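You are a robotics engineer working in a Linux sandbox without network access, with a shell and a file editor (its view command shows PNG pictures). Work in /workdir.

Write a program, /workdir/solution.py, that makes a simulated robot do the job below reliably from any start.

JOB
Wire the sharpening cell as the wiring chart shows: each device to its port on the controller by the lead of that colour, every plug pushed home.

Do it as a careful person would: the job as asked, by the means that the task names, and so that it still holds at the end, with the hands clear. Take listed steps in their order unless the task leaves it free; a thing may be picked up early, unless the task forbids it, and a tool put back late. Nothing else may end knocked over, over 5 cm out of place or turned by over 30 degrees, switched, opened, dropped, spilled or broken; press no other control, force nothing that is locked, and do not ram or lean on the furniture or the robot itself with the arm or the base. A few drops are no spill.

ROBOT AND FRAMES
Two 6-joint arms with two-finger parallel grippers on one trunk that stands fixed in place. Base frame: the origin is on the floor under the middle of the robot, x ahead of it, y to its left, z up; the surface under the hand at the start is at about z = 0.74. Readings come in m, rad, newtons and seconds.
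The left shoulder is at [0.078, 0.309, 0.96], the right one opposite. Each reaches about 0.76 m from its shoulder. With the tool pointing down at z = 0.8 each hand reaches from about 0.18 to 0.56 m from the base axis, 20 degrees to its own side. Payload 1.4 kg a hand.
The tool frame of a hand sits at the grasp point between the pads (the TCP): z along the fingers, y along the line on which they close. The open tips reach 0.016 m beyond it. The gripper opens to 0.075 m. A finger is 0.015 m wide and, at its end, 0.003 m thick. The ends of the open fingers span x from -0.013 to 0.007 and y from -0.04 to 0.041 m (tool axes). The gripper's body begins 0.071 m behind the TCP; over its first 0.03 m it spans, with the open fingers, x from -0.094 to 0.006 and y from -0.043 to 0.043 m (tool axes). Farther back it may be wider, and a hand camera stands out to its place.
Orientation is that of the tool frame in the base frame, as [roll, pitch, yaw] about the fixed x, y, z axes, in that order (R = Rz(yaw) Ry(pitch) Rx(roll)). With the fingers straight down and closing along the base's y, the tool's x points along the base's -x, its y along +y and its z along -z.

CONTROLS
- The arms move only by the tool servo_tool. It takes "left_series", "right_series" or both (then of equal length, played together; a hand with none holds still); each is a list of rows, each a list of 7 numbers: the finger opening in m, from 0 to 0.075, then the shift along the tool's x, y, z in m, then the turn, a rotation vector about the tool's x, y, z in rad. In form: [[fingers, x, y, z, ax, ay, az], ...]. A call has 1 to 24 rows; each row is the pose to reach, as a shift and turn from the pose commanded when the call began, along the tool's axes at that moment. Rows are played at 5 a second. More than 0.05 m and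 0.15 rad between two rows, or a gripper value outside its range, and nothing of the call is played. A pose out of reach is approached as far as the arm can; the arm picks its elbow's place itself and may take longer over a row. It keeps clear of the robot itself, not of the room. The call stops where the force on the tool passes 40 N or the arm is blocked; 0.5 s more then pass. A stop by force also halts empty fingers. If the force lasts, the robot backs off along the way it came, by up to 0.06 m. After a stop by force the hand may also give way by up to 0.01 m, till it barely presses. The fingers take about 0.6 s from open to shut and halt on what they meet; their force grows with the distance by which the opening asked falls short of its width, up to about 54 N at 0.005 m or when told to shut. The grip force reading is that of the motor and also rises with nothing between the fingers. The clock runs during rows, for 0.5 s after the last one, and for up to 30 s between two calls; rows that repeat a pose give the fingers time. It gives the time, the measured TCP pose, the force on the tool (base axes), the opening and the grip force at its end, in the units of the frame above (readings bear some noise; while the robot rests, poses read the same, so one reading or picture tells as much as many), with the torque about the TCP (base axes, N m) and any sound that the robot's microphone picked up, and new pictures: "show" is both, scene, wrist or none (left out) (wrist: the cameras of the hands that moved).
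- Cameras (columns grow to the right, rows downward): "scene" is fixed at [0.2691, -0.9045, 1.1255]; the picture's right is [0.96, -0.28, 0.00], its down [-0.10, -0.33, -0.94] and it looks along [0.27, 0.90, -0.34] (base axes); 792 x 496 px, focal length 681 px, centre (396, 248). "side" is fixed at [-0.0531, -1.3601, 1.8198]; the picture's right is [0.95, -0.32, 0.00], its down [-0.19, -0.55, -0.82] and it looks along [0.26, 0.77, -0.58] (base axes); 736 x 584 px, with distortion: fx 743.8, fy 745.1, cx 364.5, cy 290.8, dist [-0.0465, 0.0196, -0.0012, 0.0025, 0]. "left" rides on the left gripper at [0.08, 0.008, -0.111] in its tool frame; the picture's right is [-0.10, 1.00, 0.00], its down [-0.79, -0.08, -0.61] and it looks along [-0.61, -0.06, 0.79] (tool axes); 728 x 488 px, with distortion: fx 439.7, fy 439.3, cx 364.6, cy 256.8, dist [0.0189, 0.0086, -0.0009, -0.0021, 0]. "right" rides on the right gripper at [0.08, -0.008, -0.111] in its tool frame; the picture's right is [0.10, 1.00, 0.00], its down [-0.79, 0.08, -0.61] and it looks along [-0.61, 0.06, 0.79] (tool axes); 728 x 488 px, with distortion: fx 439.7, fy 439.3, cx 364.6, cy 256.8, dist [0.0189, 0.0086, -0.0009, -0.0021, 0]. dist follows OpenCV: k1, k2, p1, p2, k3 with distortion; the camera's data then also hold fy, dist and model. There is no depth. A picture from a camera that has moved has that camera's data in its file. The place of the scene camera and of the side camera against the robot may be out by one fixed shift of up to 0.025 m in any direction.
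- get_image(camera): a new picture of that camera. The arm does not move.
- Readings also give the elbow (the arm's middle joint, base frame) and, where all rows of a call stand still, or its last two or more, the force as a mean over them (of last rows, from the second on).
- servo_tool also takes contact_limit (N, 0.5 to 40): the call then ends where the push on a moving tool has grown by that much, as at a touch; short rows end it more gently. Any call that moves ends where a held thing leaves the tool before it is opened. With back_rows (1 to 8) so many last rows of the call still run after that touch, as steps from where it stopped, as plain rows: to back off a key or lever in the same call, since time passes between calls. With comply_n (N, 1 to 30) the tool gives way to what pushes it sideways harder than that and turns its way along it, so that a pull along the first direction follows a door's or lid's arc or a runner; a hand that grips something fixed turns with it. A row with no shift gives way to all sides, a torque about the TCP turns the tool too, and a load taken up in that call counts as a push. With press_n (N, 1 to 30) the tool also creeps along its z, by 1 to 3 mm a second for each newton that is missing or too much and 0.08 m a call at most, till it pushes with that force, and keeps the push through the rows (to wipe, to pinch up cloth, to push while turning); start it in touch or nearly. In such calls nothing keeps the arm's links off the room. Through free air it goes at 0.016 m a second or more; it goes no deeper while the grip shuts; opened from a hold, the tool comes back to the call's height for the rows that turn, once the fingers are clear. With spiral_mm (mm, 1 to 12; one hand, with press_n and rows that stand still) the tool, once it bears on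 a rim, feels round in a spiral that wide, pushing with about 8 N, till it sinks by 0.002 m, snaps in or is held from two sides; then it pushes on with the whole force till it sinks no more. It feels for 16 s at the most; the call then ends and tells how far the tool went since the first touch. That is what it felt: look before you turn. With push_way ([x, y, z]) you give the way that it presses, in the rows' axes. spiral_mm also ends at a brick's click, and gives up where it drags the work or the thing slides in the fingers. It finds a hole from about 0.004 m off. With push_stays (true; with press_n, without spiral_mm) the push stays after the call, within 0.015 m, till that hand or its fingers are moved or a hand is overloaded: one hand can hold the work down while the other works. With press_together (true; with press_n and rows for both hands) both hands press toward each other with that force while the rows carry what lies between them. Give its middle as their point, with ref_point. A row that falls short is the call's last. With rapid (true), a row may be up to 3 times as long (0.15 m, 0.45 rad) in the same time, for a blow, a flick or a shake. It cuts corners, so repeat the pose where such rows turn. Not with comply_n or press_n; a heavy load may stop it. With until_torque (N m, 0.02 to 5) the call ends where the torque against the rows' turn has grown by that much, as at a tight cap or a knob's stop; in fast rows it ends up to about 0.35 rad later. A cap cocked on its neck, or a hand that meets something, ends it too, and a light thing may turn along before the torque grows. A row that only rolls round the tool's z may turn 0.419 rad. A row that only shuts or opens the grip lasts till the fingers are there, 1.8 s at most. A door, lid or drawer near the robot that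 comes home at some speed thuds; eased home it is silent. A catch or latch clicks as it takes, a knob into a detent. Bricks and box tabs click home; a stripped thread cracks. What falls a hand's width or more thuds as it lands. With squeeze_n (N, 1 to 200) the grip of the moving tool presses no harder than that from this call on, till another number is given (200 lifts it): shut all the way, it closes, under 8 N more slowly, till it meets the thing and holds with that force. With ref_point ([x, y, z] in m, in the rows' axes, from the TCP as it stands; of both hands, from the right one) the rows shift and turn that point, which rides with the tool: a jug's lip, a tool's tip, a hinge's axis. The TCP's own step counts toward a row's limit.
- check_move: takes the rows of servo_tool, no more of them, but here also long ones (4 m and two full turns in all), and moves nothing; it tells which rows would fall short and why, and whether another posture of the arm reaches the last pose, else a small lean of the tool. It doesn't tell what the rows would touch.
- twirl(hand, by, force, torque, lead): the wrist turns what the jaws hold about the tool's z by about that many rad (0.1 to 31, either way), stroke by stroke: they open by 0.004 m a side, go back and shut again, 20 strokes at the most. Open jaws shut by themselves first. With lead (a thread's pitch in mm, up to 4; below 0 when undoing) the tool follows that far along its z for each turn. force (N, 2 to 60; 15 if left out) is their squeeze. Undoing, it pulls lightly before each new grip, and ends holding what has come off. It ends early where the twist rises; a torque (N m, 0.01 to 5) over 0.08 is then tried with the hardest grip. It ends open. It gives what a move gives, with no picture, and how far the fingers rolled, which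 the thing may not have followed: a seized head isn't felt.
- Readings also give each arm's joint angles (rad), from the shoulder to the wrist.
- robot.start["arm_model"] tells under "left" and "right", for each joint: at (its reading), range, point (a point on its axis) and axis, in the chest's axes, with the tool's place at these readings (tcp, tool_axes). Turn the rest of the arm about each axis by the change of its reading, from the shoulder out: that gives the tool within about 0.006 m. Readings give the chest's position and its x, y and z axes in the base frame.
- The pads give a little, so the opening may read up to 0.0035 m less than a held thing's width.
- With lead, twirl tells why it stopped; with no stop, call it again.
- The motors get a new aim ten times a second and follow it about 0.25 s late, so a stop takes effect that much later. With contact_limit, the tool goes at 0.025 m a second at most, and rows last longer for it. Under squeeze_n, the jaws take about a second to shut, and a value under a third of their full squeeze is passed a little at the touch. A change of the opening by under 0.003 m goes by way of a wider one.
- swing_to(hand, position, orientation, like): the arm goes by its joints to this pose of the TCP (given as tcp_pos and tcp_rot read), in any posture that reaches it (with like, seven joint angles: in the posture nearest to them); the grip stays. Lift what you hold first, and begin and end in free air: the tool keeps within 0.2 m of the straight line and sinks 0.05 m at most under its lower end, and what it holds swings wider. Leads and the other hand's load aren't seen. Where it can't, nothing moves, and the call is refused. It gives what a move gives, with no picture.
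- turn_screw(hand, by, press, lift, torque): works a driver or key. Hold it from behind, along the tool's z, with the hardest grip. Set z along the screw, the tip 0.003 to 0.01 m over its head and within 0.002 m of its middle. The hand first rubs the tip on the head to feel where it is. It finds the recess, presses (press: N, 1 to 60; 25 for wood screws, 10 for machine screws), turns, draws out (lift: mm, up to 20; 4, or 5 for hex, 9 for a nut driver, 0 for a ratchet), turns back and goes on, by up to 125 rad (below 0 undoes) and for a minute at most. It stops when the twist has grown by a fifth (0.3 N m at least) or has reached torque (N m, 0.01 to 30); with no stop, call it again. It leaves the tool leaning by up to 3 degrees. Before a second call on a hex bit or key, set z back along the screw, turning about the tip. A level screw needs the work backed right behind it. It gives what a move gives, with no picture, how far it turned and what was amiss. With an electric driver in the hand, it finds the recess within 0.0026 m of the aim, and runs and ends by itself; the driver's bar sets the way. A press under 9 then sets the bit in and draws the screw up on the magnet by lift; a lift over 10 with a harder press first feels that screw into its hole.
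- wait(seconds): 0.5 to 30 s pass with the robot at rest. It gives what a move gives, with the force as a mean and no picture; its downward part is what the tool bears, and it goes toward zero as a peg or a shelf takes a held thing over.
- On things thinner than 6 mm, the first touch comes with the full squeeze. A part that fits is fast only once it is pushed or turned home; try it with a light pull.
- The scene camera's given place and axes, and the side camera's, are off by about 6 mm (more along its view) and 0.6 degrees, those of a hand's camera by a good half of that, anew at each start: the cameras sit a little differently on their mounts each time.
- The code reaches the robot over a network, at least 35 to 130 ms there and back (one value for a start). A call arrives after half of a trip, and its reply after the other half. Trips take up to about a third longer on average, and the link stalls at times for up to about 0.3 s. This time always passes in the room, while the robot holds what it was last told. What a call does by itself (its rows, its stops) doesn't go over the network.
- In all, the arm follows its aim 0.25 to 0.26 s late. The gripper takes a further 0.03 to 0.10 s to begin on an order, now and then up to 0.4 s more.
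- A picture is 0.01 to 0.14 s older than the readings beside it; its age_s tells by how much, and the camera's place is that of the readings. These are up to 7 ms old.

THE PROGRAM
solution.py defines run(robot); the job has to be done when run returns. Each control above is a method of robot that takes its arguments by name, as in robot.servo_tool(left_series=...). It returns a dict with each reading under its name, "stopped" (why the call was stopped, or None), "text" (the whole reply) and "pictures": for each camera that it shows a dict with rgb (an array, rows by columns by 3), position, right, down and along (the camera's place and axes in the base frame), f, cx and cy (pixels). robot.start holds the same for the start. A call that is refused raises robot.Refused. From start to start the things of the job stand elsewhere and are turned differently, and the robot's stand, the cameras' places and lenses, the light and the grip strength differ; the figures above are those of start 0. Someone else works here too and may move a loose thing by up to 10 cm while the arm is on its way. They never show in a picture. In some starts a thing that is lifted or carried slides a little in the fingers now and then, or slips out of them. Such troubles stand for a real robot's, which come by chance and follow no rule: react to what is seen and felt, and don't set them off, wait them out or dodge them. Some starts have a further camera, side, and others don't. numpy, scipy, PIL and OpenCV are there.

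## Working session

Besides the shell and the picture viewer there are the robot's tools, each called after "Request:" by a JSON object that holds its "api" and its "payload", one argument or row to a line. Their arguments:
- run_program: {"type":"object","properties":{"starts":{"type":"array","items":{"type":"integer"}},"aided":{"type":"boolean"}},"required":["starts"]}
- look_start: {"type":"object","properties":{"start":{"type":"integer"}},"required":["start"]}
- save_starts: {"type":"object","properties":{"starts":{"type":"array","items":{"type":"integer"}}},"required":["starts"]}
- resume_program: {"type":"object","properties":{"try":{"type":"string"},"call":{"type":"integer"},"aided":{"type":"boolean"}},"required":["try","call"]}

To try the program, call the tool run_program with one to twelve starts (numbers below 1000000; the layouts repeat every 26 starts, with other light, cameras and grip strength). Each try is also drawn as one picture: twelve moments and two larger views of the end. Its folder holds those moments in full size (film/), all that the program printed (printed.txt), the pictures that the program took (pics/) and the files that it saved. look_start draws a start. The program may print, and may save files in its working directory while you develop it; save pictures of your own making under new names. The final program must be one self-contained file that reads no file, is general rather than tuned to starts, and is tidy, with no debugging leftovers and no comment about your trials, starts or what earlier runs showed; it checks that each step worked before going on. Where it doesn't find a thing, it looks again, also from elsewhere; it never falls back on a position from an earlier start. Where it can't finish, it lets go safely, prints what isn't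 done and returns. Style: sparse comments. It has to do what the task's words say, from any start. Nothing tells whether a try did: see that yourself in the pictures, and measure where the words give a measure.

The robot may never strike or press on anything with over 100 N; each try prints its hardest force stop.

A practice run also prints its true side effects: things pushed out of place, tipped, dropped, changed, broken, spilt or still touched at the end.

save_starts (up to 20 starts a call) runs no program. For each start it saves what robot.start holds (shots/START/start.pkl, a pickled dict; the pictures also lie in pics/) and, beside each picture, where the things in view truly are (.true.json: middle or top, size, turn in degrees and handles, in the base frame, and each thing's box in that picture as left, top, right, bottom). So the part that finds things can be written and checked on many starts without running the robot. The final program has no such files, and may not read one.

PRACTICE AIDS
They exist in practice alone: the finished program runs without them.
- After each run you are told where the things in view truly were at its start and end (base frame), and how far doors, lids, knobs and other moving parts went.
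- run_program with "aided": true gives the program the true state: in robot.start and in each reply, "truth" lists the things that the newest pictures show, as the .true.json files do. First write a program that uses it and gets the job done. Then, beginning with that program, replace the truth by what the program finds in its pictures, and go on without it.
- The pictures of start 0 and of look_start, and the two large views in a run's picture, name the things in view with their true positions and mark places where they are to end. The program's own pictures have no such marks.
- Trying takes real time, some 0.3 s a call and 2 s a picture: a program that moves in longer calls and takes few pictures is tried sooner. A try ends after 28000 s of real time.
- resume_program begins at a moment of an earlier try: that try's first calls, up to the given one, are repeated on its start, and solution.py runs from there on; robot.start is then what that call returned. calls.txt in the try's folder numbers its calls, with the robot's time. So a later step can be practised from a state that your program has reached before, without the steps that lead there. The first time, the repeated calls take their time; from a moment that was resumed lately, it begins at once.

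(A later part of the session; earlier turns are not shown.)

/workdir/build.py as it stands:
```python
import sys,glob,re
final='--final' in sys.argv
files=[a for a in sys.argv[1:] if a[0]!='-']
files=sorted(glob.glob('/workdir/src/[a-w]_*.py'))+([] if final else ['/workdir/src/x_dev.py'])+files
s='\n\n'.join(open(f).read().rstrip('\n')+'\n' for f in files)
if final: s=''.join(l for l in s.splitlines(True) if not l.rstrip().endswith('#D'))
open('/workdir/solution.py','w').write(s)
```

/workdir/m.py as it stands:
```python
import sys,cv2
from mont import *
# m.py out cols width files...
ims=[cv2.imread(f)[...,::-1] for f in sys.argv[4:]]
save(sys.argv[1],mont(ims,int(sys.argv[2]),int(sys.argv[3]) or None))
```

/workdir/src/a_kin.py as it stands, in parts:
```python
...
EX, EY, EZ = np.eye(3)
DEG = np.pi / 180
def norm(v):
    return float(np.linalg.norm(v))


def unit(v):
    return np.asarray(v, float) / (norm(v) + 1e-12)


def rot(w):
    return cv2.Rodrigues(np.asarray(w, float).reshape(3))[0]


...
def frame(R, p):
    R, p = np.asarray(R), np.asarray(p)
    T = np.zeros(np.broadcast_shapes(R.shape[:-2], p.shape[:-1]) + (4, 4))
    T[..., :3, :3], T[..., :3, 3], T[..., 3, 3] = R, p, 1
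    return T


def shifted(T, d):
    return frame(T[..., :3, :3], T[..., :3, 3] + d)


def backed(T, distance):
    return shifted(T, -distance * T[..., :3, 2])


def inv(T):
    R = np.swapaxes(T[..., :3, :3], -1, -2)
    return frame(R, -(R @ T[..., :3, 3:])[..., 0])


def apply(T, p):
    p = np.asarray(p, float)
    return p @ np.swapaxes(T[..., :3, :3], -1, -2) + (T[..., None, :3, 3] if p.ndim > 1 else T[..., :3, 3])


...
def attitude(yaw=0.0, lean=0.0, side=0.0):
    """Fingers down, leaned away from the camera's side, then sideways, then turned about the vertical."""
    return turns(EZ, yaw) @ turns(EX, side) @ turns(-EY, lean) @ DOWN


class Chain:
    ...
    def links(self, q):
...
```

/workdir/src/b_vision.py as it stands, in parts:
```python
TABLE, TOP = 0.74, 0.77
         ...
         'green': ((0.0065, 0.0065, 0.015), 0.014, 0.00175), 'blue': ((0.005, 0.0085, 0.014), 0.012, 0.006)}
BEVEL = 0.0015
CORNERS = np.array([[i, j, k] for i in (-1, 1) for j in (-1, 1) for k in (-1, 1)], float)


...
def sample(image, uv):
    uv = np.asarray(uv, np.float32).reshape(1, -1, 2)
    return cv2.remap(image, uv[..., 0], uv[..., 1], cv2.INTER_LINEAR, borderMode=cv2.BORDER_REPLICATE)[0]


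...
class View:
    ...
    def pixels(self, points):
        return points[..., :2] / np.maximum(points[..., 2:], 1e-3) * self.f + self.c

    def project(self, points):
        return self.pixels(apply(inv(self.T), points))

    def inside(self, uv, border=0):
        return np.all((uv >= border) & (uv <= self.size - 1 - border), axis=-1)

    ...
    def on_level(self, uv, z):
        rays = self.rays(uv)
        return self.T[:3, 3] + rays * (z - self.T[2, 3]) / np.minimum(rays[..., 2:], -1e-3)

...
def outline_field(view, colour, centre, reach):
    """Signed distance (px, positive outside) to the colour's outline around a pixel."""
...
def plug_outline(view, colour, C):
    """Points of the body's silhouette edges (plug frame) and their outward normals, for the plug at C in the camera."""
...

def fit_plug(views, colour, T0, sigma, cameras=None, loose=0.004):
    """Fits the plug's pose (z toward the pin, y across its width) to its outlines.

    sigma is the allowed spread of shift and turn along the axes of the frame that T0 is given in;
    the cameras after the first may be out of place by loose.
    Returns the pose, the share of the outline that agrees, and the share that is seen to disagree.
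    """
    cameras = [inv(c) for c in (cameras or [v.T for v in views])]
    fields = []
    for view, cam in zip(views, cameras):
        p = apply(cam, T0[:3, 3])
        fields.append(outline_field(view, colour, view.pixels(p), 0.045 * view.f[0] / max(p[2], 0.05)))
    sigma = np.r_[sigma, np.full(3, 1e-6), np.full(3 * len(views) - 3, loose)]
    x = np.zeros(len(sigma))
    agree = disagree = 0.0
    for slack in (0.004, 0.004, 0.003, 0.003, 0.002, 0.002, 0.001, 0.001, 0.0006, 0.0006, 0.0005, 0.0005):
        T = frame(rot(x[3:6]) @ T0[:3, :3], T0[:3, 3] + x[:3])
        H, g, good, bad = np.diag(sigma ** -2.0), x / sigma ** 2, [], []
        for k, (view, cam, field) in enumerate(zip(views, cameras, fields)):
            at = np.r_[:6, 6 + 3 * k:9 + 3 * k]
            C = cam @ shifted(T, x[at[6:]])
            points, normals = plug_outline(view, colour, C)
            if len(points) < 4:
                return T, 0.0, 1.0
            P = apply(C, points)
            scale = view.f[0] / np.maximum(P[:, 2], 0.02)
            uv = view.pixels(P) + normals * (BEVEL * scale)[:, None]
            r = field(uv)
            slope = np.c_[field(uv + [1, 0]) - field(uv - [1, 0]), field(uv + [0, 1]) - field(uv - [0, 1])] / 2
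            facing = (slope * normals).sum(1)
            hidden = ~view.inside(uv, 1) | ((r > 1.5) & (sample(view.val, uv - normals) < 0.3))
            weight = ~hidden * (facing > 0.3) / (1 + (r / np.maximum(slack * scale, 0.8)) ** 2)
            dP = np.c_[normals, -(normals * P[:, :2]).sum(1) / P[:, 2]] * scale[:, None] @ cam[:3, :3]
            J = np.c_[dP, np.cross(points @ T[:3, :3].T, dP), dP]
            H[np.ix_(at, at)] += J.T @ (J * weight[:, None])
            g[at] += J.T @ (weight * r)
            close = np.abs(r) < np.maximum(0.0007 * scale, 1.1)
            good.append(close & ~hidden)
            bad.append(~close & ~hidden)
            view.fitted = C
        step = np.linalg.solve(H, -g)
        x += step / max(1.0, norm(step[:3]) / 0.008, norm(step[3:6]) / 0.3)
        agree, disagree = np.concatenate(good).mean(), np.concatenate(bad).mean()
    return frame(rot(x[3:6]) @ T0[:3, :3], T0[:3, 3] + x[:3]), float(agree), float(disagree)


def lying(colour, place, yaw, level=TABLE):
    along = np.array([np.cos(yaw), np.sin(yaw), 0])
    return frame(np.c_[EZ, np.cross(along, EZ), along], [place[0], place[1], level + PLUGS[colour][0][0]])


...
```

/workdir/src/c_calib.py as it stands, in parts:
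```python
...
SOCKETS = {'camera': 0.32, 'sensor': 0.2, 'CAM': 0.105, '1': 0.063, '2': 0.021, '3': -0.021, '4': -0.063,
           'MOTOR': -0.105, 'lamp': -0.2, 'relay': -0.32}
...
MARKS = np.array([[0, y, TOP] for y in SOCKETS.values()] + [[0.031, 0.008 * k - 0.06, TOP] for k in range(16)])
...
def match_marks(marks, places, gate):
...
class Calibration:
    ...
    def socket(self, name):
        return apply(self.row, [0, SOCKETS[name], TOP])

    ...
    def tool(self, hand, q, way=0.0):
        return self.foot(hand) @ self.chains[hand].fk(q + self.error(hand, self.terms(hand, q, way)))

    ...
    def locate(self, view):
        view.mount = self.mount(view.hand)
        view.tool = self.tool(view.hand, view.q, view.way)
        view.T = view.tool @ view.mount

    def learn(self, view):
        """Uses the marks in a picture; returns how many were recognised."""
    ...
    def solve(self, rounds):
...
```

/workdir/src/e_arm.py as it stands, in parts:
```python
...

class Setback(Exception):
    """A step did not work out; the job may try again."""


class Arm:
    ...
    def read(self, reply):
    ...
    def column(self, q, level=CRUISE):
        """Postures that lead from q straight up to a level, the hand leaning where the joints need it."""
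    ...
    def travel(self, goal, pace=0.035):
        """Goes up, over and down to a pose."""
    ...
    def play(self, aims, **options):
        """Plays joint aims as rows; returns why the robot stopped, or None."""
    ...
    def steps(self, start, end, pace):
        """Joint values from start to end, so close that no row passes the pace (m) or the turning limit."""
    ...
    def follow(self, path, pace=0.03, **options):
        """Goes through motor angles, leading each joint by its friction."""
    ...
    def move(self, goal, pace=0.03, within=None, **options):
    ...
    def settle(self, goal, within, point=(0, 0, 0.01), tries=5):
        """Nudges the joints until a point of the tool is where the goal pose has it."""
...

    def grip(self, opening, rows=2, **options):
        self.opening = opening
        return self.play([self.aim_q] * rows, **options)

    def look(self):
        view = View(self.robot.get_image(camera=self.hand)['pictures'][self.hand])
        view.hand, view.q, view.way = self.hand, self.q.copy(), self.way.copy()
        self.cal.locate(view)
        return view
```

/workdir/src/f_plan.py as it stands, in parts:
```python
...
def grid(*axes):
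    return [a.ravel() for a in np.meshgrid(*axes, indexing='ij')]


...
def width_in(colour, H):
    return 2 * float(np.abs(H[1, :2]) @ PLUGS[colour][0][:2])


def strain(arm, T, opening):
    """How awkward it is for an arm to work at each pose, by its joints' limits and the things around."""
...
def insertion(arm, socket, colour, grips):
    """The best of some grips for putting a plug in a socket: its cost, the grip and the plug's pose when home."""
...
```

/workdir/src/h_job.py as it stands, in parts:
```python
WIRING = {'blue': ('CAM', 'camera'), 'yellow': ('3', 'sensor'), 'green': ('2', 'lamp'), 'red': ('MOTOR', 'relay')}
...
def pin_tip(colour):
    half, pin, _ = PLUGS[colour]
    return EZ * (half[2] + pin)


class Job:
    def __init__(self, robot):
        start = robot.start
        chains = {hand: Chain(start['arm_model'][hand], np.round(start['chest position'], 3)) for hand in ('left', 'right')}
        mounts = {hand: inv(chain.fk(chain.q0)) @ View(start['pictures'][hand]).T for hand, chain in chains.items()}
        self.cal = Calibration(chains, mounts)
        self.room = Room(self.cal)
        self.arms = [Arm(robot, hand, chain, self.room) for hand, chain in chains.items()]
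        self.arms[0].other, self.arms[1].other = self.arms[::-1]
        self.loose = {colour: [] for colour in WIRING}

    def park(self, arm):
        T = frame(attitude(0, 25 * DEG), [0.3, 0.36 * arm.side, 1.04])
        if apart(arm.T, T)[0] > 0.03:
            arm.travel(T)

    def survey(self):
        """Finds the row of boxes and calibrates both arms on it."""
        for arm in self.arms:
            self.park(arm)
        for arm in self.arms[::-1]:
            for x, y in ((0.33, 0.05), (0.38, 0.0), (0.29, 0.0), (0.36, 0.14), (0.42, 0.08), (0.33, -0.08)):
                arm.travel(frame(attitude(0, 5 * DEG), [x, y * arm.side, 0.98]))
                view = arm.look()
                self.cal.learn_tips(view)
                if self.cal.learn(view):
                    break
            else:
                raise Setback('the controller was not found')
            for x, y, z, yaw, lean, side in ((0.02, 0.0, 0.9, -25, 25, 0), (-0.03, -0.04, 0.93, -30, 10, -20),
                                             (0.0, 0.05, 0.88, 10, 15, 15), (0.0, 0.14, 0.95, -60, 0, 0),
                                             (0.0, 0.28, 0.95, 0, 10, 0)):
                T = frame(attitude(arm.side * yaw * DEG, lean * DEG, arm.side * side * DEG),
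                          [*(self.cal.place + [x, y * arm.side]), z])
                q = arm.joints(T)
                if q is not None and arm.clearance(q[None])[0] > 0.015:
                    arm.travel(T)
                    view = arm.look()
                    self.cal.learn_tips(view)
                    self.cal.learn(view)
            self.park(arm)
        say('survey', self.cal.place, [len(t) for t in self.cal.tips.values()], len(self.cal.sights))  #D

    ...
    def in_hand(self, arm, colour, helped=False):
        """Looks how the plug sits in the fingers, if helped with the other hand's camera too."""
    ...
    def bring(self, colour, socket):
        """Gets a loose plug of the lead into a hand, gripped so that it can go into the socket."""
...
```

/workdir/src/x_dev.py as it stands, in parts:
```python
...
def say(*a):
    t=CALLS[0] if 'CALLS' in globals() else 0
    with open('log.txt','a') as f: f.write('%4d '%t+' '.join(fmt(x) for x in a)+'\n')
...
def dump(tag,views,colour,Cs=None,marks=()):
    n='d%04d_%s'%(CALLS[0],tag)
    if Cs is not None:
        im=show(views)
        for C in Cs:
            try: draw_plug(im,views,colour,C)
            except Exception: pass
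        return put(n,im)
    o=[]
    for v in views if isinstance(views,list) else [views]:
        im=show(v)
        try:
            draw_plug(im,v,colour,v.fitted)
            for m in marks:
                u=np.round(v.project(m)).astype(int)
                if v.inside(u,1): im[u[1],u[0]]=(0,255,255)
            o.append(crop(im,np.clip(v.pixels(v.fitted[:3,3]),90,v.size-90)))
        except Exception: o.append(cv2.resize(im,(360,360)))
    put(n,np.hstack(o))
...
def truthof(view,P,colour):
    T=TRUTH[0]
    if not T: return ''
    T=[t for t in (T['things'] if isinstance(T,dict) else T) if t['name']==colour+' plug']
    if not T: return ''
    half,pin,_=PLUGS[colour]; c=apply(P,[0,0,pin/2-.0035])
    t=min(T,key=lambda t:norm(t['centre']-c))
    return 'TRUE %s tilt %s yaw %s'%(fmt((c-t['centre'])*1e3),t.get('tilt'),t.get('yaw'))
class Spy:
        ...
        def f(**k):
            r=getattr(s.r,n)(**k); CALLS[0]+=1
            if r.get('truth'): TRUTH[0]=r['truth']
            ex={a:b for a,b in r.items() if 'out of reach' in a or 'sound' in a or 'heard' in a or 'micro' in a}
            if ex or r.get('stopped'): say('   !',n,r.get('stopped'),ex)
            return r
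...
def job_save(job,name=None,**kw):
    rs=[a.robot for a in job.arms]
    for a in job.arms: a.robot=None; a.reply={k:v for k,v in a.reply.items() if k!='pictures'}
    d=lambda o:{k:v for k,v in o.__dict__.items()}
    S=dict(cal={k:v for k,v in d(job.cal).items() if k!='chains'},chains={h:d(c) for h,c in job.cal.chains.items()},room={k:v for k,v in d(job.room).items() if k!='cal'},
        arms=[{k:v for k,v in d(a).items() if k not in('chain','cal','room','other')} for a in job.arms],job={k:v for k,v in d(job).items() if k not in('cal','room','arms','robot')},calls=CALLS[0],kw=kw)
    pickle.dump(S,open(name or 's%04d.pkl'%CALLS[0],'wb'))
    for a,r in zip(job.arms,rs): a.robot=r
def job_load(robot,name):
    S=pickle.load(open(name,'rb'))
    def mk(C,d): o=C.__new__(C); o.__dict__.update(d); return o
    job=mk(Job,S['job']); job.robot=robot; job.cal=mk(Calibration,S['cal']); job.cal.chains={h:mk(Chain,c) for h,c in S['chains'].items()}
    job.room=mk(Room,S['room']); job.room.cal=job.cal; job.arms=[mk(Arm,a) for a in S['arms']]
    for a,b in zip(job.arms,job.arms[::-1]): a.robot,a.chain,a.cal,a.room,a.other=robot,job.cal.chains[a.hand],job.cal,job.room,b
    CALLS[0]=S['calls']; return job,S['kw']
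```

```bash
cd /workdir && wc -l solution.py; cat runs/016_start1/log.txt runs/016_start2/log.txt; ls runs/016_start1; python3 m.py tmp/b.png 3 0 runs/016_start1/d*_{low,hand,take}.jpg
```

```text
1359 solution.py
  28 survey (0.405 -0.031) [5, 4] 12
  33 plan green 2 0.09932 (0.602 -0.167 0.745) (-0.899 0.439 -0.007) right True
  36 hover (-0.060 -0.489 0.204)
  40 low (0.7 -1.0 -1.6) 0.96 TRUE (0.7 -0.4 -2.4) tilt 90 yaw -117.0
  47 touch (2.1 2.6 -0.1)
  48 shut right [phi 115.4 psi 0 s 11.2 off 2.8 y -0.0] 0.0121 None
  50 in hand right [phi 115.4 psi 0 s 11.2 off 2.8 y -0.0] -> [phi 116.8 psi 0 s 11.4 off 4.0 y 0.3] 0.93 0 0.0121
  50 meet right 1.78 (0.540 -0.115 0.908) (-0.297 -0.915 -0.271) [phi 30.0 psi -90 s -5.5 off 0.0 y 0.0]
  53 in hand right [phi 116.8 psi 0 s 11.4 off 4.0 y 0.3] -> [phi 117.8 psi 0 s 13.5 off 4.9 y 0.4] 0.90 0 0.0121
  60 take (0.3 -0.7 5.1) 1.90 0.74 0.07216
  64 take (-1.8 -1.2 2.2) 1.35 0.71 0.06122
  71 shut left [phi 30.2 psi -90 s -6.6 off -0.5 y 0.0] 0.0124 None
  75 in hand left [phi 30.2 psi -90 s -6.6 off -0.5 y 0.0] -> [phi 30.4 psi -90 s -8.7 off 0.6 y -0.2] 0.85 0.0297 0.0124
  28 survey (0.398 0.018) [4, 3] 12
  30 plan green 2 0.67 (0.597 0.019 0.746) (-0.983 -0.185 0.008) right True
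  33 hover (1.0 -1.2 -2.3)
  36 low (4.4 1.5 -2.0) 1.00 TRUE (-4.6 0.1 -4.3) tilt 90 yaw -80.0
  43 touch (-0.9 0.6 -2.2)
  44 shut right [phi 125.2 psi 0 s 12.6 off 2.9 y -0.0] 0.0118 None
  46 in hand right [phi 125.2 psi 0 s 12.6 off 2.9 y -0.0] -> [phi 125.8 psi -0 s 11.9 off 4.3 y 0.2] 0.69 0 0.0118
  46 meet right 2.24 (0.522 -0.058 0.913) (-0.498 -0.853 -0.156) [phi 30.0 psi -90 s -5.5 off 0.0 y 0.0]
  48 in hand right [phi 125.8 psi -0 s 11.9 off 4.3 y 0.2] -> [phi 126.5 psi -0 s 12.5 off 4.3 y 0.4] 0.61 0 0.0117
  55 take (-1.2 -4.4 5.3) 1.68 0.65 0.03226
  59 take (-1.8 0.3 3.5) 3.61 0.66 0.02151
  66 shut left [phi 30.2 psi -90 s -6.6 off -1.7 y -0.0] 0.0119 None
  70 in hand left [phi 30.2 psi -90 s -6.6 off -1.7 y -0.0] -> [phi 34.0 psi -90 s -6.5 off -1.7 y -0.3] 0.84 0.02062 0.0119
calls.txt
d0030_find.jpg
d0033_find.jpg
d0036_hover.jpg
d0040_low.jpg
d0050_hand.jpg
d0053_hand.jpg
d0060_take.jpg
d0064_take.jpg
d0075_hand.jpg
film
film.png
log.txt
pics
printed.txt
s0028.pkl
s0077.pkl
solution.py
```

View /workdir/tmp/b.png

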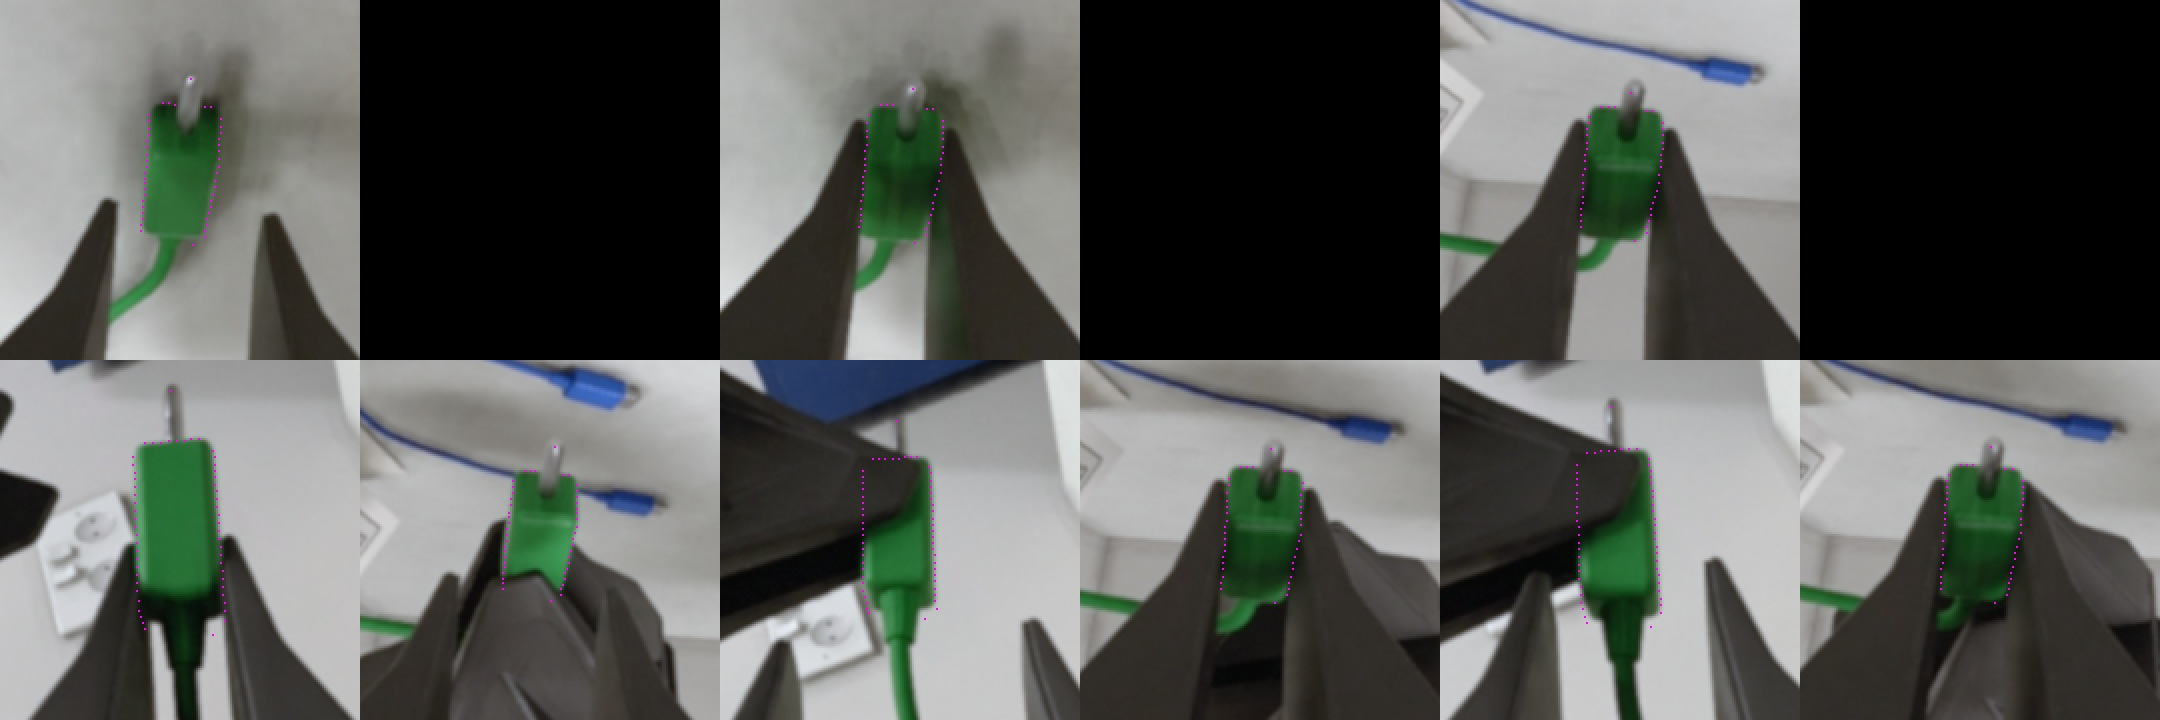

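View /workdir/runs/016_start1/film.png

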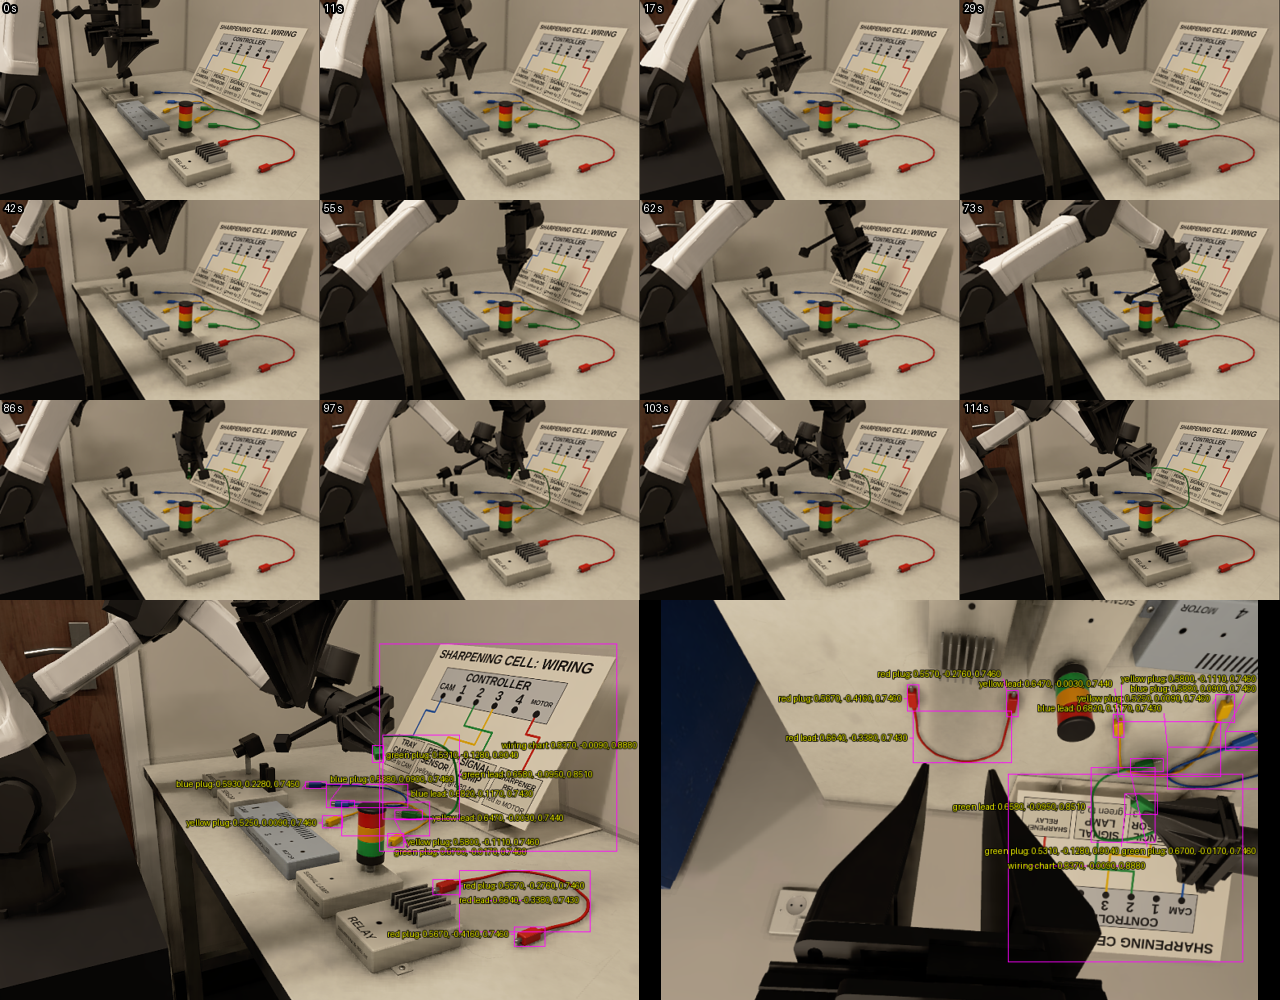

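```bash
cd /workdir && python3 - <<'E'
s=open('src/b_vision.py').read()
a=s.index('def fit_plug'); b=s.index('def lying')
s=s[:a]+'''def fit_plug(views, colour, T0, sigma, cameras=None, loose=0.004):
    """Fits the plug's pose (z toward the pin, y across its width) to its outlines.

    sigma is the allowed spread of shift and turn along the axes of the frame that T0 is given in;
    the cameras after the first may be out of place by loose, and each outline may be a little fat or thin.
    Returns the pose, the share of the outline that agrees, and the share that is seen to disagree.
    """
    cameras = [inv(c) for c in (cameras or [v.T for v in views])]
    fields = []
    for view, cam in zip(views, cameras):
        p = apply(cam, T0[:3, 3])
        fields.append(outline_field(view, colour, view.pixels(p), 0.045 * view.f[0] / max(p[2], 0.05)))
    sigma = np.r_[sigma, [1e-6] * 3, FAT, ([loose] * 3 + [FAT]) * (len(views) - 1)]
    x = np.zeros(len(sigma))
    agree = disagree = 0.0
    for slack in (0.004, 0.004, 0.003, 0.003, 0.002, 0.002, 0.001, 0.001, 0.0006, 0.0006, 0.0005, 0.0005):
        T = frame(rot(x[3:6]) @ T0[:3, :3], T0[:3, 3] + x[:3])
        H, g, good, bad = np.diag(sigma ** -2.0), x / sigma ** 2, [], []
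        for k, (view, cam, field) in enumerate(zip(views, cameras, fields)):
            at = np.r_[:6, 6 + 4 * k:10 + 4 * k]
            C = cam @ shifted(T, x[at[6:9]])
            points, normals = plug_outline(view, colour, C)
            if len(points) < 4:
                return T, 0.0, 1.0
            P = apply(C, points)
            scale = view.f[0] / np.maximum(P[:, 2], 0.02)
            uv = view.pixels(P) + normals * (BEVEL * scale + x[at[9]] - THIN)[:, None]
            r = field(uv)
            slope = np.c_[field(uv + [1, 0]) - field(uv - [1, 0]), field(uv + [0, 1]) - field(uv - [0, 1])] / 2
            facing = (slope * normals).sum(1)
            hidden = ~view.inside(uv, 1) | ((r > 1.5) & (sample(view.val, uv - normals) < 0.3))
            weight = ~hidden * (facing > 0.3) / (1 + (r / np.maximum(slack * scale, 0.8)) ** 2)
            dP = np.c_[normals, -(normals * P[:, :2]).sum(1) / P[:, 2]] * scale[:, None] @ cam[:3, :3]
            J = np.c_[dP, np.cross(points @ T[:3, :3].T, dP), dP, np.ones(len(r))]
            H[np.ix_(at, at)] += J.T @ (J * weight[:, None])
            g[at] += J.T @ (weight * r)
            close = np.abs(r) < np.maximum(0.0007 * scale, 1.1)
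            good.append(close & ~hidden)
            bad.append(~close & ~hidden)
            view.fitted = C
            view.fat, view.res = x[at[9]], (points, normals, r, weight)  #D
        step = np.linalg.solve(H, -g)
        x += step / max(1.0, norm(step[:3]) / 0.008, norm(step[3:6]) / 0.3)
        agree, disagree = np.concatenate(good).mean(), np.concatenate(bad).mean()
    return frame(rot(x[3:6]) @ T0[:3, :3], T0[:3, 3] + x[:3]), float(agree), float(disagree)


'''+s[b:]
s=s.replace("BEVEL = 0.0015\n","BEVEL = 0.0015\nTHIN, FAT = 0.5, 0.6\n")
open('src/b_vision.py','w').write(s)

s=open('src/e_arm.py').read()
s=s.replace("\n\n\nclass Setback","\nSTIFFNESS = np.array([80.0, 80, 80, 10, 10, 10])\n\n\nclass Setback")
s=s.replace('''    def grip(self''','''    def press(self, force, point, ahead=0.002):
        """Bears straight down with a point of the tool."""
        T, p, a = self.chain.links(self.q)
        J = np.vstack([np.cross(a, apply(T, point) - p).T, a.T])
        step = np.linalg.solve(J, [0, 0, -ahead, 0, 0, 0])
        lead = np.where(step > 0, self.slack[1], self.slack[0]) * np.minimum(np.abs(step) / (0.5 * ahead), 1)
        aim = self.q + step + lead - J[2] * force / STIFFNESS
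        return self.play(self.steps(self.aim_q, aim, 0.008) + [aim] * 2)

    def grip(self''')
s=s.replace("        self.cal.locate(view)\n","        self.cal.locate(view)\n        view.call = CALLS[0]  #D\n")
open('src/e_arm.py','w').write(s)

s=open('src/h_job.py').read()
s=s.replace("arm.travel(frame(attitude(0, 5 * DEG), [x, y * arm.side, 0.98]))","arm.travel(frame(attitude(-20 * DEG * arm.side, 10 * DEG), [x, y * arm.side, 0.97]))")
s+='''
    def hole(self, view, socket):
        """Where a socket's opening lies by this picture, and whether it was seen itself."""
        places = apply(self.cal.row, MARKS)
        marks = view.marks()
        pairs = match_marks(marks, places, 0.004)
        own = list(SOCKETS).index(socket)
        if not len(pairs):
            return places[own], False
        weight = 1 / (np.linalg.norm(places[pairs[:, 0]] - places[own], axis=1) + 0.015) ** 2
        shift = np.average(marks[pairs[:, 1], :2] - view.project(places[pairs[:, 0]]), axis=0, weights=weight)
        return view.on_level(view.project(places[own]) + shift, TOP), own in pairs[:, 0]
'''
open('src/h_job.py','w').write(s)
s=open('src/x_dev.py').read()
s=s.replace('''    n='d%04d_%s'%(CALLS[0],tag)
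''','''    n='d%04d_%s'%(CALLS[0],tag)
    with open('views.pkl','ab') as f: pickle.dump((tag,colour,Cs,[{k:getattr(v,k,None) for k in ('call','hand','T','tool','mount','fitted','q','way')} for v in (views if isinstance(views,list) else [views])]),f)
''')
open('src/x_dev.py','w').write(s)
E
cat > src/y_2.py <<'E'
def run(robot):
    robot=Spy(robot); job,kw=job_load(robot,'/workdir/runs/016_start1/s0077.pkl'); self=job
    arm=[a for a in job.arms if a.hand==kw['hand']][0]; colour,socket='green','2'
    cost,H,P=insertion(arm,socket,colour,arm.plug[None]); R=P[:3,:3]; say('ins',cost,(P@inv(H))[:3,0])
    def pose(p): return frame(R,p-R@pin_tip(colour))@inv(arm.plug)
    def tip(): return apply(arm.T@arm.plug,pin_tip(colour))
    hole=self.cal.socket(socket)
    arm.travel(pose(hole+.02*EZ),.025); view=self.in_hand(arm,colour); say(self.cal.learn(view))
    hole,seen=self.hole(view,socket); say('hole',(hole-self.cal.socket(socket))*1e3,seen)
    for k in range(4):
        T=pose(hole+.004*EZ); arm.move(T,.005); arm.settle(T,.0006,apply(arm.plug,pin_tip(colour)))
        view=self.in_hand(arm,colour); h,seen=self.hole(view,socket); say('hover',(tip()-hole)*1e3,'hole',(h-hole)*1e3,seen,truthof(view,arm.T@arm.plug,colour)); dump('over',view,colour,marks=[h])
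        if k==0:
            hole=h; T=pose(hole+.003*EZ); arm.settle(T,.0006,apply(arm.plug,pin_tip(colour))); say('hover',(tip()-hole)*1e3)
        arm.move(pose(hole-.002*EZ),.002); say('down',(tip()-hole)*1e3,arm.force)
        for F in (3,6):
            arm.press(F,apply(arm.plug,pin_tip(colour))); say('press',F,(tip()-hole)*1e3,arm.force)
        view=self.in_hand(arm,colour); h,seen=self.hole(view,socket); say('pressed',(tip()-hole)*1e3,'hole',(h-hole)*1e3,seen,truthof(view,arm.T@arm.plug,colour)); dump('pressed',view,colour,marks=[h])
        t=tip()
        if t[2]<hole[2]-.005:
            for F in (6,10,14,18,22,26):
                arm.press(F,apply(arm.plug,pin_tip(colour))); say('press',F,(tip()-hole)*1e3,arm.force,arm.reply['text'][-150:] if F==26 else '')
            view=self.in_hand(arm,colour); say(truthof(view,arm.T@arm.plug,colour)); break
        hole=view.on_level(view.project(h),t[2]); say('new hole',(t-hole)*1e3)
E
python3 build.py src/y_2.py; ls runs/016_start1/pics | tail -3
```

```text
092_left.png
093_right.json
093_right.png
```

Request:
{"api": "resume_program", "payload": {
  "try": "016_start1",
  "call": 77,
  "aided": true
}}

```text
start 1: the program ran to its end; ended at 146 s after 26 calls; force stops 0; side effects: wc green lead b is still touched; picture: runs/017_start1/film.png
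truly, at the start (base frame, m): blue lead middle [0.682, 0.117, 0.743]; blue plug middle [0.593, 0.228, 0.745], turned -115.0 degrees; blue plug middle [0.588, 0.09, 0.746], turned -126.0 degrees; yellow lead middle [0.647, -0.003, 0.744]; yellow plug middle [0.525, 0.009, 0.746], turned -66.0 degrees; yellow plug middle [0.58, -0.111, 0.746], turned -60.0 degrees; green lead middle [0.71, -0.16, 0.744]; green plug middle [0.66, -0.027, 0.746], turned -124.0 degrees; green plug middle [0.599, -0.166, 0.746], turned -117.0 degrees; red lead middle [0.664, -0.338, 0.743]; red plug middle [0.557, -0.276, 0.746], turned -86.0 degrees; red plug middle [0.567, -0.416, 0.746], turned -86.0 degrees
truly, at the end (base frame, m): blue lead middle [0.682, 0.117, 0.743]; blue plug middle [0.593, 0.228, 0.745], turned -115.0 degrees; blue plug middle [0.588, 0.09, 0.746], turned -126.0 degrees; yellow lead middle [0.647, -0.003, 0.744]; yellow plug middle [0.525, 0.009, 0.746], turned -66.0 degrees; yellow plug middle [0.58, -0.111, 0.746], turned -60.0 degrees; green lead middle [0.513, -0.05, 0.769]; green plug middle [0.656, 0.022, 0.748], turned 149.0 degrees; green plug middle [0.405, -0.009, 0.782], turned -19.0 degrees; red lead middle [0.664, -0.338, 0.743]; red plug middle [0.557, -0.276, 0.746], turned -86.0 degrees; red plug middle [0.567, -0.416, 0.746], turned -86.0 degrees; wiring chart middle [0.837, -0.009, 0.888], turned -88.0 degrees
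truly, parts that move: door lever turns from 0 (shut) to 40 (open) degrees: -0 at the start, -0 to -0 on the way, -0 at the end
```

```bash
cd /workdir && cat runs/017_start1/log.txt; python3 m.py tmp/b.png 4 0 runs/017_start1/d*_{over,pressed}.jpg
```

```text
  77 ins 0.08857 (-0.813 0.288 -0.507)
  80 in hand left [phi 30.4 psi -90 s -8.7 off 0.6 y -0.2] -> [phi 30.8 psi -90 s -6.4 off 1.9 y -0.5] 0.75 0.05357 0.0122
  80 18
  80 hole (0.2 1.4 0.0) True
  87 in hand left [phi 30.8 psi -90 s -6.4 off 1.9 y -0.5] -> [phi 31.0 psi -90 s -6.1 off 1.7 y -0.4] 0.73 0.03571 0.0122
  87 hover (-0.2 1.4 2.6) hole (1.0 -1.5 0.0) False TRUE (2.8 0.3 0.1) tilt 1 yaw -19.0
  92 hover (1.1 -1.0 4.6)
  93 down (0.3 1.4 -1.6) (-1.2 -0.2 1.9)
  94 press 3 (0.9 1.2 -4.9) (-1.8 0.3 4.8)
  95 press 6 (0.7 1.9 -9.0) (0.0 0.1 6.7)
  96 in hand left [phi 31.0 psi -90 s -6.1 off 1.7 y -0.4] -> [phi 31.0 psi -90 s -6.4 off 2.1 y -0.4] 0.82 0.01786 0.0122
  96 pressed (1.2 1.9 -9.3) hole (-1.4 1.9 0.0) False TRUE (3.8 1.4 -0.8) tilt 1 yaw -19.0
  97 press 6 (1.8 2.3 -10.0) (0.2 -0.5 9.0) 
  98    ! servo_tool None {'heard': 'snap'}
  98 press 10 (1.6 3.3 -15.3) (-1.2 0.5 11.3) 
  99 press 14 (1.5 4.1 -16.1) (-2.6 1.7 20.2) 
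 100 press 18 (-0.9 5.9 -17.7) (-2.5 2.0 24.2) 
 101 press 22 (-3.0 9.3 -21.8) (-1.7 2.0 26.5) 
 102 press 26 (-3.1 11.5 -23.7) (-3.7 1.1 30.8)  tool's z of: [2.618, -1.571]
chest position: [-0.0004, -0.0001, 0.9601]
chest axes: [[1.0, 0.0, 0.0005], [0.0, 1.0, -0.0001], [-0.0005, 0.0001, 1.0]]
 103 in hand left [phi 31.0 psi -90 s -6.4 off 2.1 y -0.4] -> [phi 31.3 psi -90 s -6.3 off 2.0 y -0.4] 0.88 0.01786 0.0122
 103 TRUE (-1.2 10.2 -10.1) tilt 1 yaw -19.0
```

View /workdir/tmp/b.png

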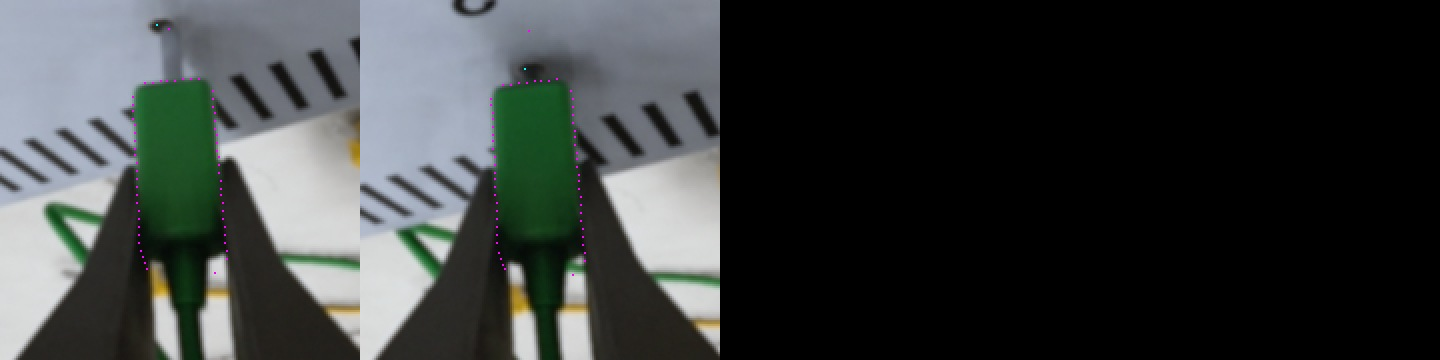

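```bash
cd /workdir
cat >> src/h_job.py <<'E'

    def sight(self, arm, colour, socket):
        """Looks at the held plug and its socket; returns the picture, the opening's place and how deep the pin seems in."""
        view = self.in_hand(arm, colour)
        hole, seen = self.hole(view, socket)
        P = view.tool @ arm.plug
        ray = unit(hole - view.T[:3, 3])
        sunk, _, beside = np.linalg.solve(np.c_[-P[:3, 2], ray, unit(np.cross(ray, P[:3, 2]))],
                                          hole - apply(P, pin_tip(colour)))
        dump('socket', view, colour, marks=[hole])  #D
        say('sight', (apply(P, pin_tip(colour)) - hole) * 1e3, 'sunk', sunk * 1e3, beside * 1e3, seen, truthof(view, P, colour))  #D
        return view, hole, sunk

    def push(self, arm, colour, forces):
        """Presses the held plug down, harder step by step; returns whether it snapped home."""
        for force in forces:
            arm.press(force, apply(arm.plug, pin_tip(colour)))
            say('press', force, (apply(arm.T @ arm.plug, pin_tip(colour))[2] - TOP) * 1e3, arm.force)  #D
            if arm.reply.get('heard'):
                return True
        return False

    def insert(self, arm, colour, socket):
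        cost, _, P = insertion(arm, socket, colour, arm.plug[None])
        say('insert', colour, socket, arm.hand, cost)  #D
        if not np.isfinite(cost):
            raise Setback('the %s plug is held badly for its socket' % colour)
        R, tip = P[:3, :3], pin_tip(colour)

        def pose(place):
            return frame(R, place - R @ tip) @ inv(arm.plug)

        arm.travel(pose(self.cal.socket(socket) + 0.02 * EZ), 0.025)
        self.cal.learn(self.in_hand(arm, colour))
        arm.move(pose(self.cal.socket(socket) + 0.008 * EZ), 0.006)
        view, hole, _ = self.sight(arm, colour, socket)
        for attempt in range(8):
            T = pose(hole + 0.0025 * EZ)
            arm.move(T, 0.004)
            arm.settle(T, 0.0005, apply(arm.plug, tip))
            say('over', (apply(arm.T @ arm.plug, tip) - hole) * 1e3)  #D
            arm.move(pose(hole - 0.002 * EZ), 0.002)
            touched = apply(arm.T @ arm.plug, tip)[2]
            say('down', (apply(arm.T @ arm.plug, tip) - hole) * 1e3)  #D
            home = self.push(arm, colour, (2, 4))
            view, seen, sunk = self.sight(arm, colour, socket)
            if home or sunk > 0.0035:
                if home or self.push(arm, colour, (7, 10, 13, 16, 20, 24, 28)):
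                    self.push(arm, colour, (10,))
                    self.sight(arm, colour, socket)  #D
                    break
                self.sight(arm, colour, socket)  #D
            arm.move(pose(hole + 0.006 * EZ), 0.004)
            view, seen, _ = self.sight(arm, colour, socket)
            hole = view.on_level(view.project(seen), np.clip(touched, TOP - 0.004, TOP + 0.004))
        else:
            raise Setback('the %s plug did not go into %s' % (colour, socket))
        self.room.plugged.add(socket)
        self.let_go(arm, colour)

    def let_go(self, arm, colour):
        arm.play(arm.steps(arm.aim_q, (arm.q + arm.aim_q) / 2, 0.01))
        arm.play(arm.steps(arm.aim_q, arm.q, 0.01))
        arm.grip(width_in(colour, arm.plug) + 0.008, 3)
        arm.plug = None
        arm.move(shifted(backed(arm.T, 0.02), 0.015 * EZ), 0.01)
        arm.follow(arm.column(arm.q, 0.95), 0.02)

    def recover(self, colour):
        """Lays down what a hand still holds and clears the table."""
        holders = [arm for arm in self.arms if arm.plug is not None and arm.gap > 0.005]
        for arm in self.arms:
            if arm not in holders[:1]:
                arm.plug = None
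                arm.grip(0.03, 3)
                arm.move(backed(arm.T, 0.03), 0.015)
                self.park(arm)
        for arm in holders[:1]:
            port = self.cal.socket(WIRING[colour][0])
            yaw, lean, dx, dy = grid(np.arange(-40, 41, 20) * DEG, np.arange(0, 46, 15) * DEG, (0.12, 0.15, 0.18),
                                     (-0.08, -0.04, 0, 0.04, 0.08))
            T = frame(attitude(yaw, lean), port + np.c_[dx, dy, 0 * dx])
            low = np.minimum(apply(T @ arm.plug, np.outer([-0.02, 0.03], EZ))[..., 2].min(1), T[:, 2, 3] - 0.014)
            T = shifted(T, np.outer(TABLE + 0.008 - low, EZ))
            arm.travel(T[(strain(arm, T, 0.03)[0] + np.abs(dy)).argmin()], 0.02)
            self.let_go(arm, colour)
            self.park(arm)

    def connect(self, colour, socket):
        for _ in range(3):
            try:
                job_save(self, colour=colour, socket=socket)  #D
                arm = self.bring(colour, socket)
                job_save(self, colour=colour, socket=socket, hand=arm.hand)  #D
                self.insert(arm, colour, socket)
                self.park(arm)  #D
                self.robot.get_image(camera='scene')  #D
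                return True
            except Setback as setback:
                print(setback)
                say('SETBACK', setback)  #D
                self.recover(colour)
        return False


def run(robot):
    robot = Spy(robot)  #D
    job = Job(robot)
    job.survey()
    for colour, end in (('green', 0), ('yellow', 0), ('blue', 0), ('red', 0), ('yellow', 1), ('green', 1), ('blue', 1), ('red', 1)):
        job.connect(colour, WIRING[colour][end])
    for arm in job.arms:
        job.park(arm)
    print('plugged:', sorted(job.room.plugged))
E
sed -i 's/^        start = robot.start\n        chains/XX/' src/h_job.py && python3 - <<'E'
s=open('/workdir/src/h_job.py').read()
s=s.replace("        start = robot.start\n","        self.robot, start = robot, robot.start\n")
open('/workdir/src/h_job.py','w').write(s)
E
python3 build.py
```

```text
(no output)
```

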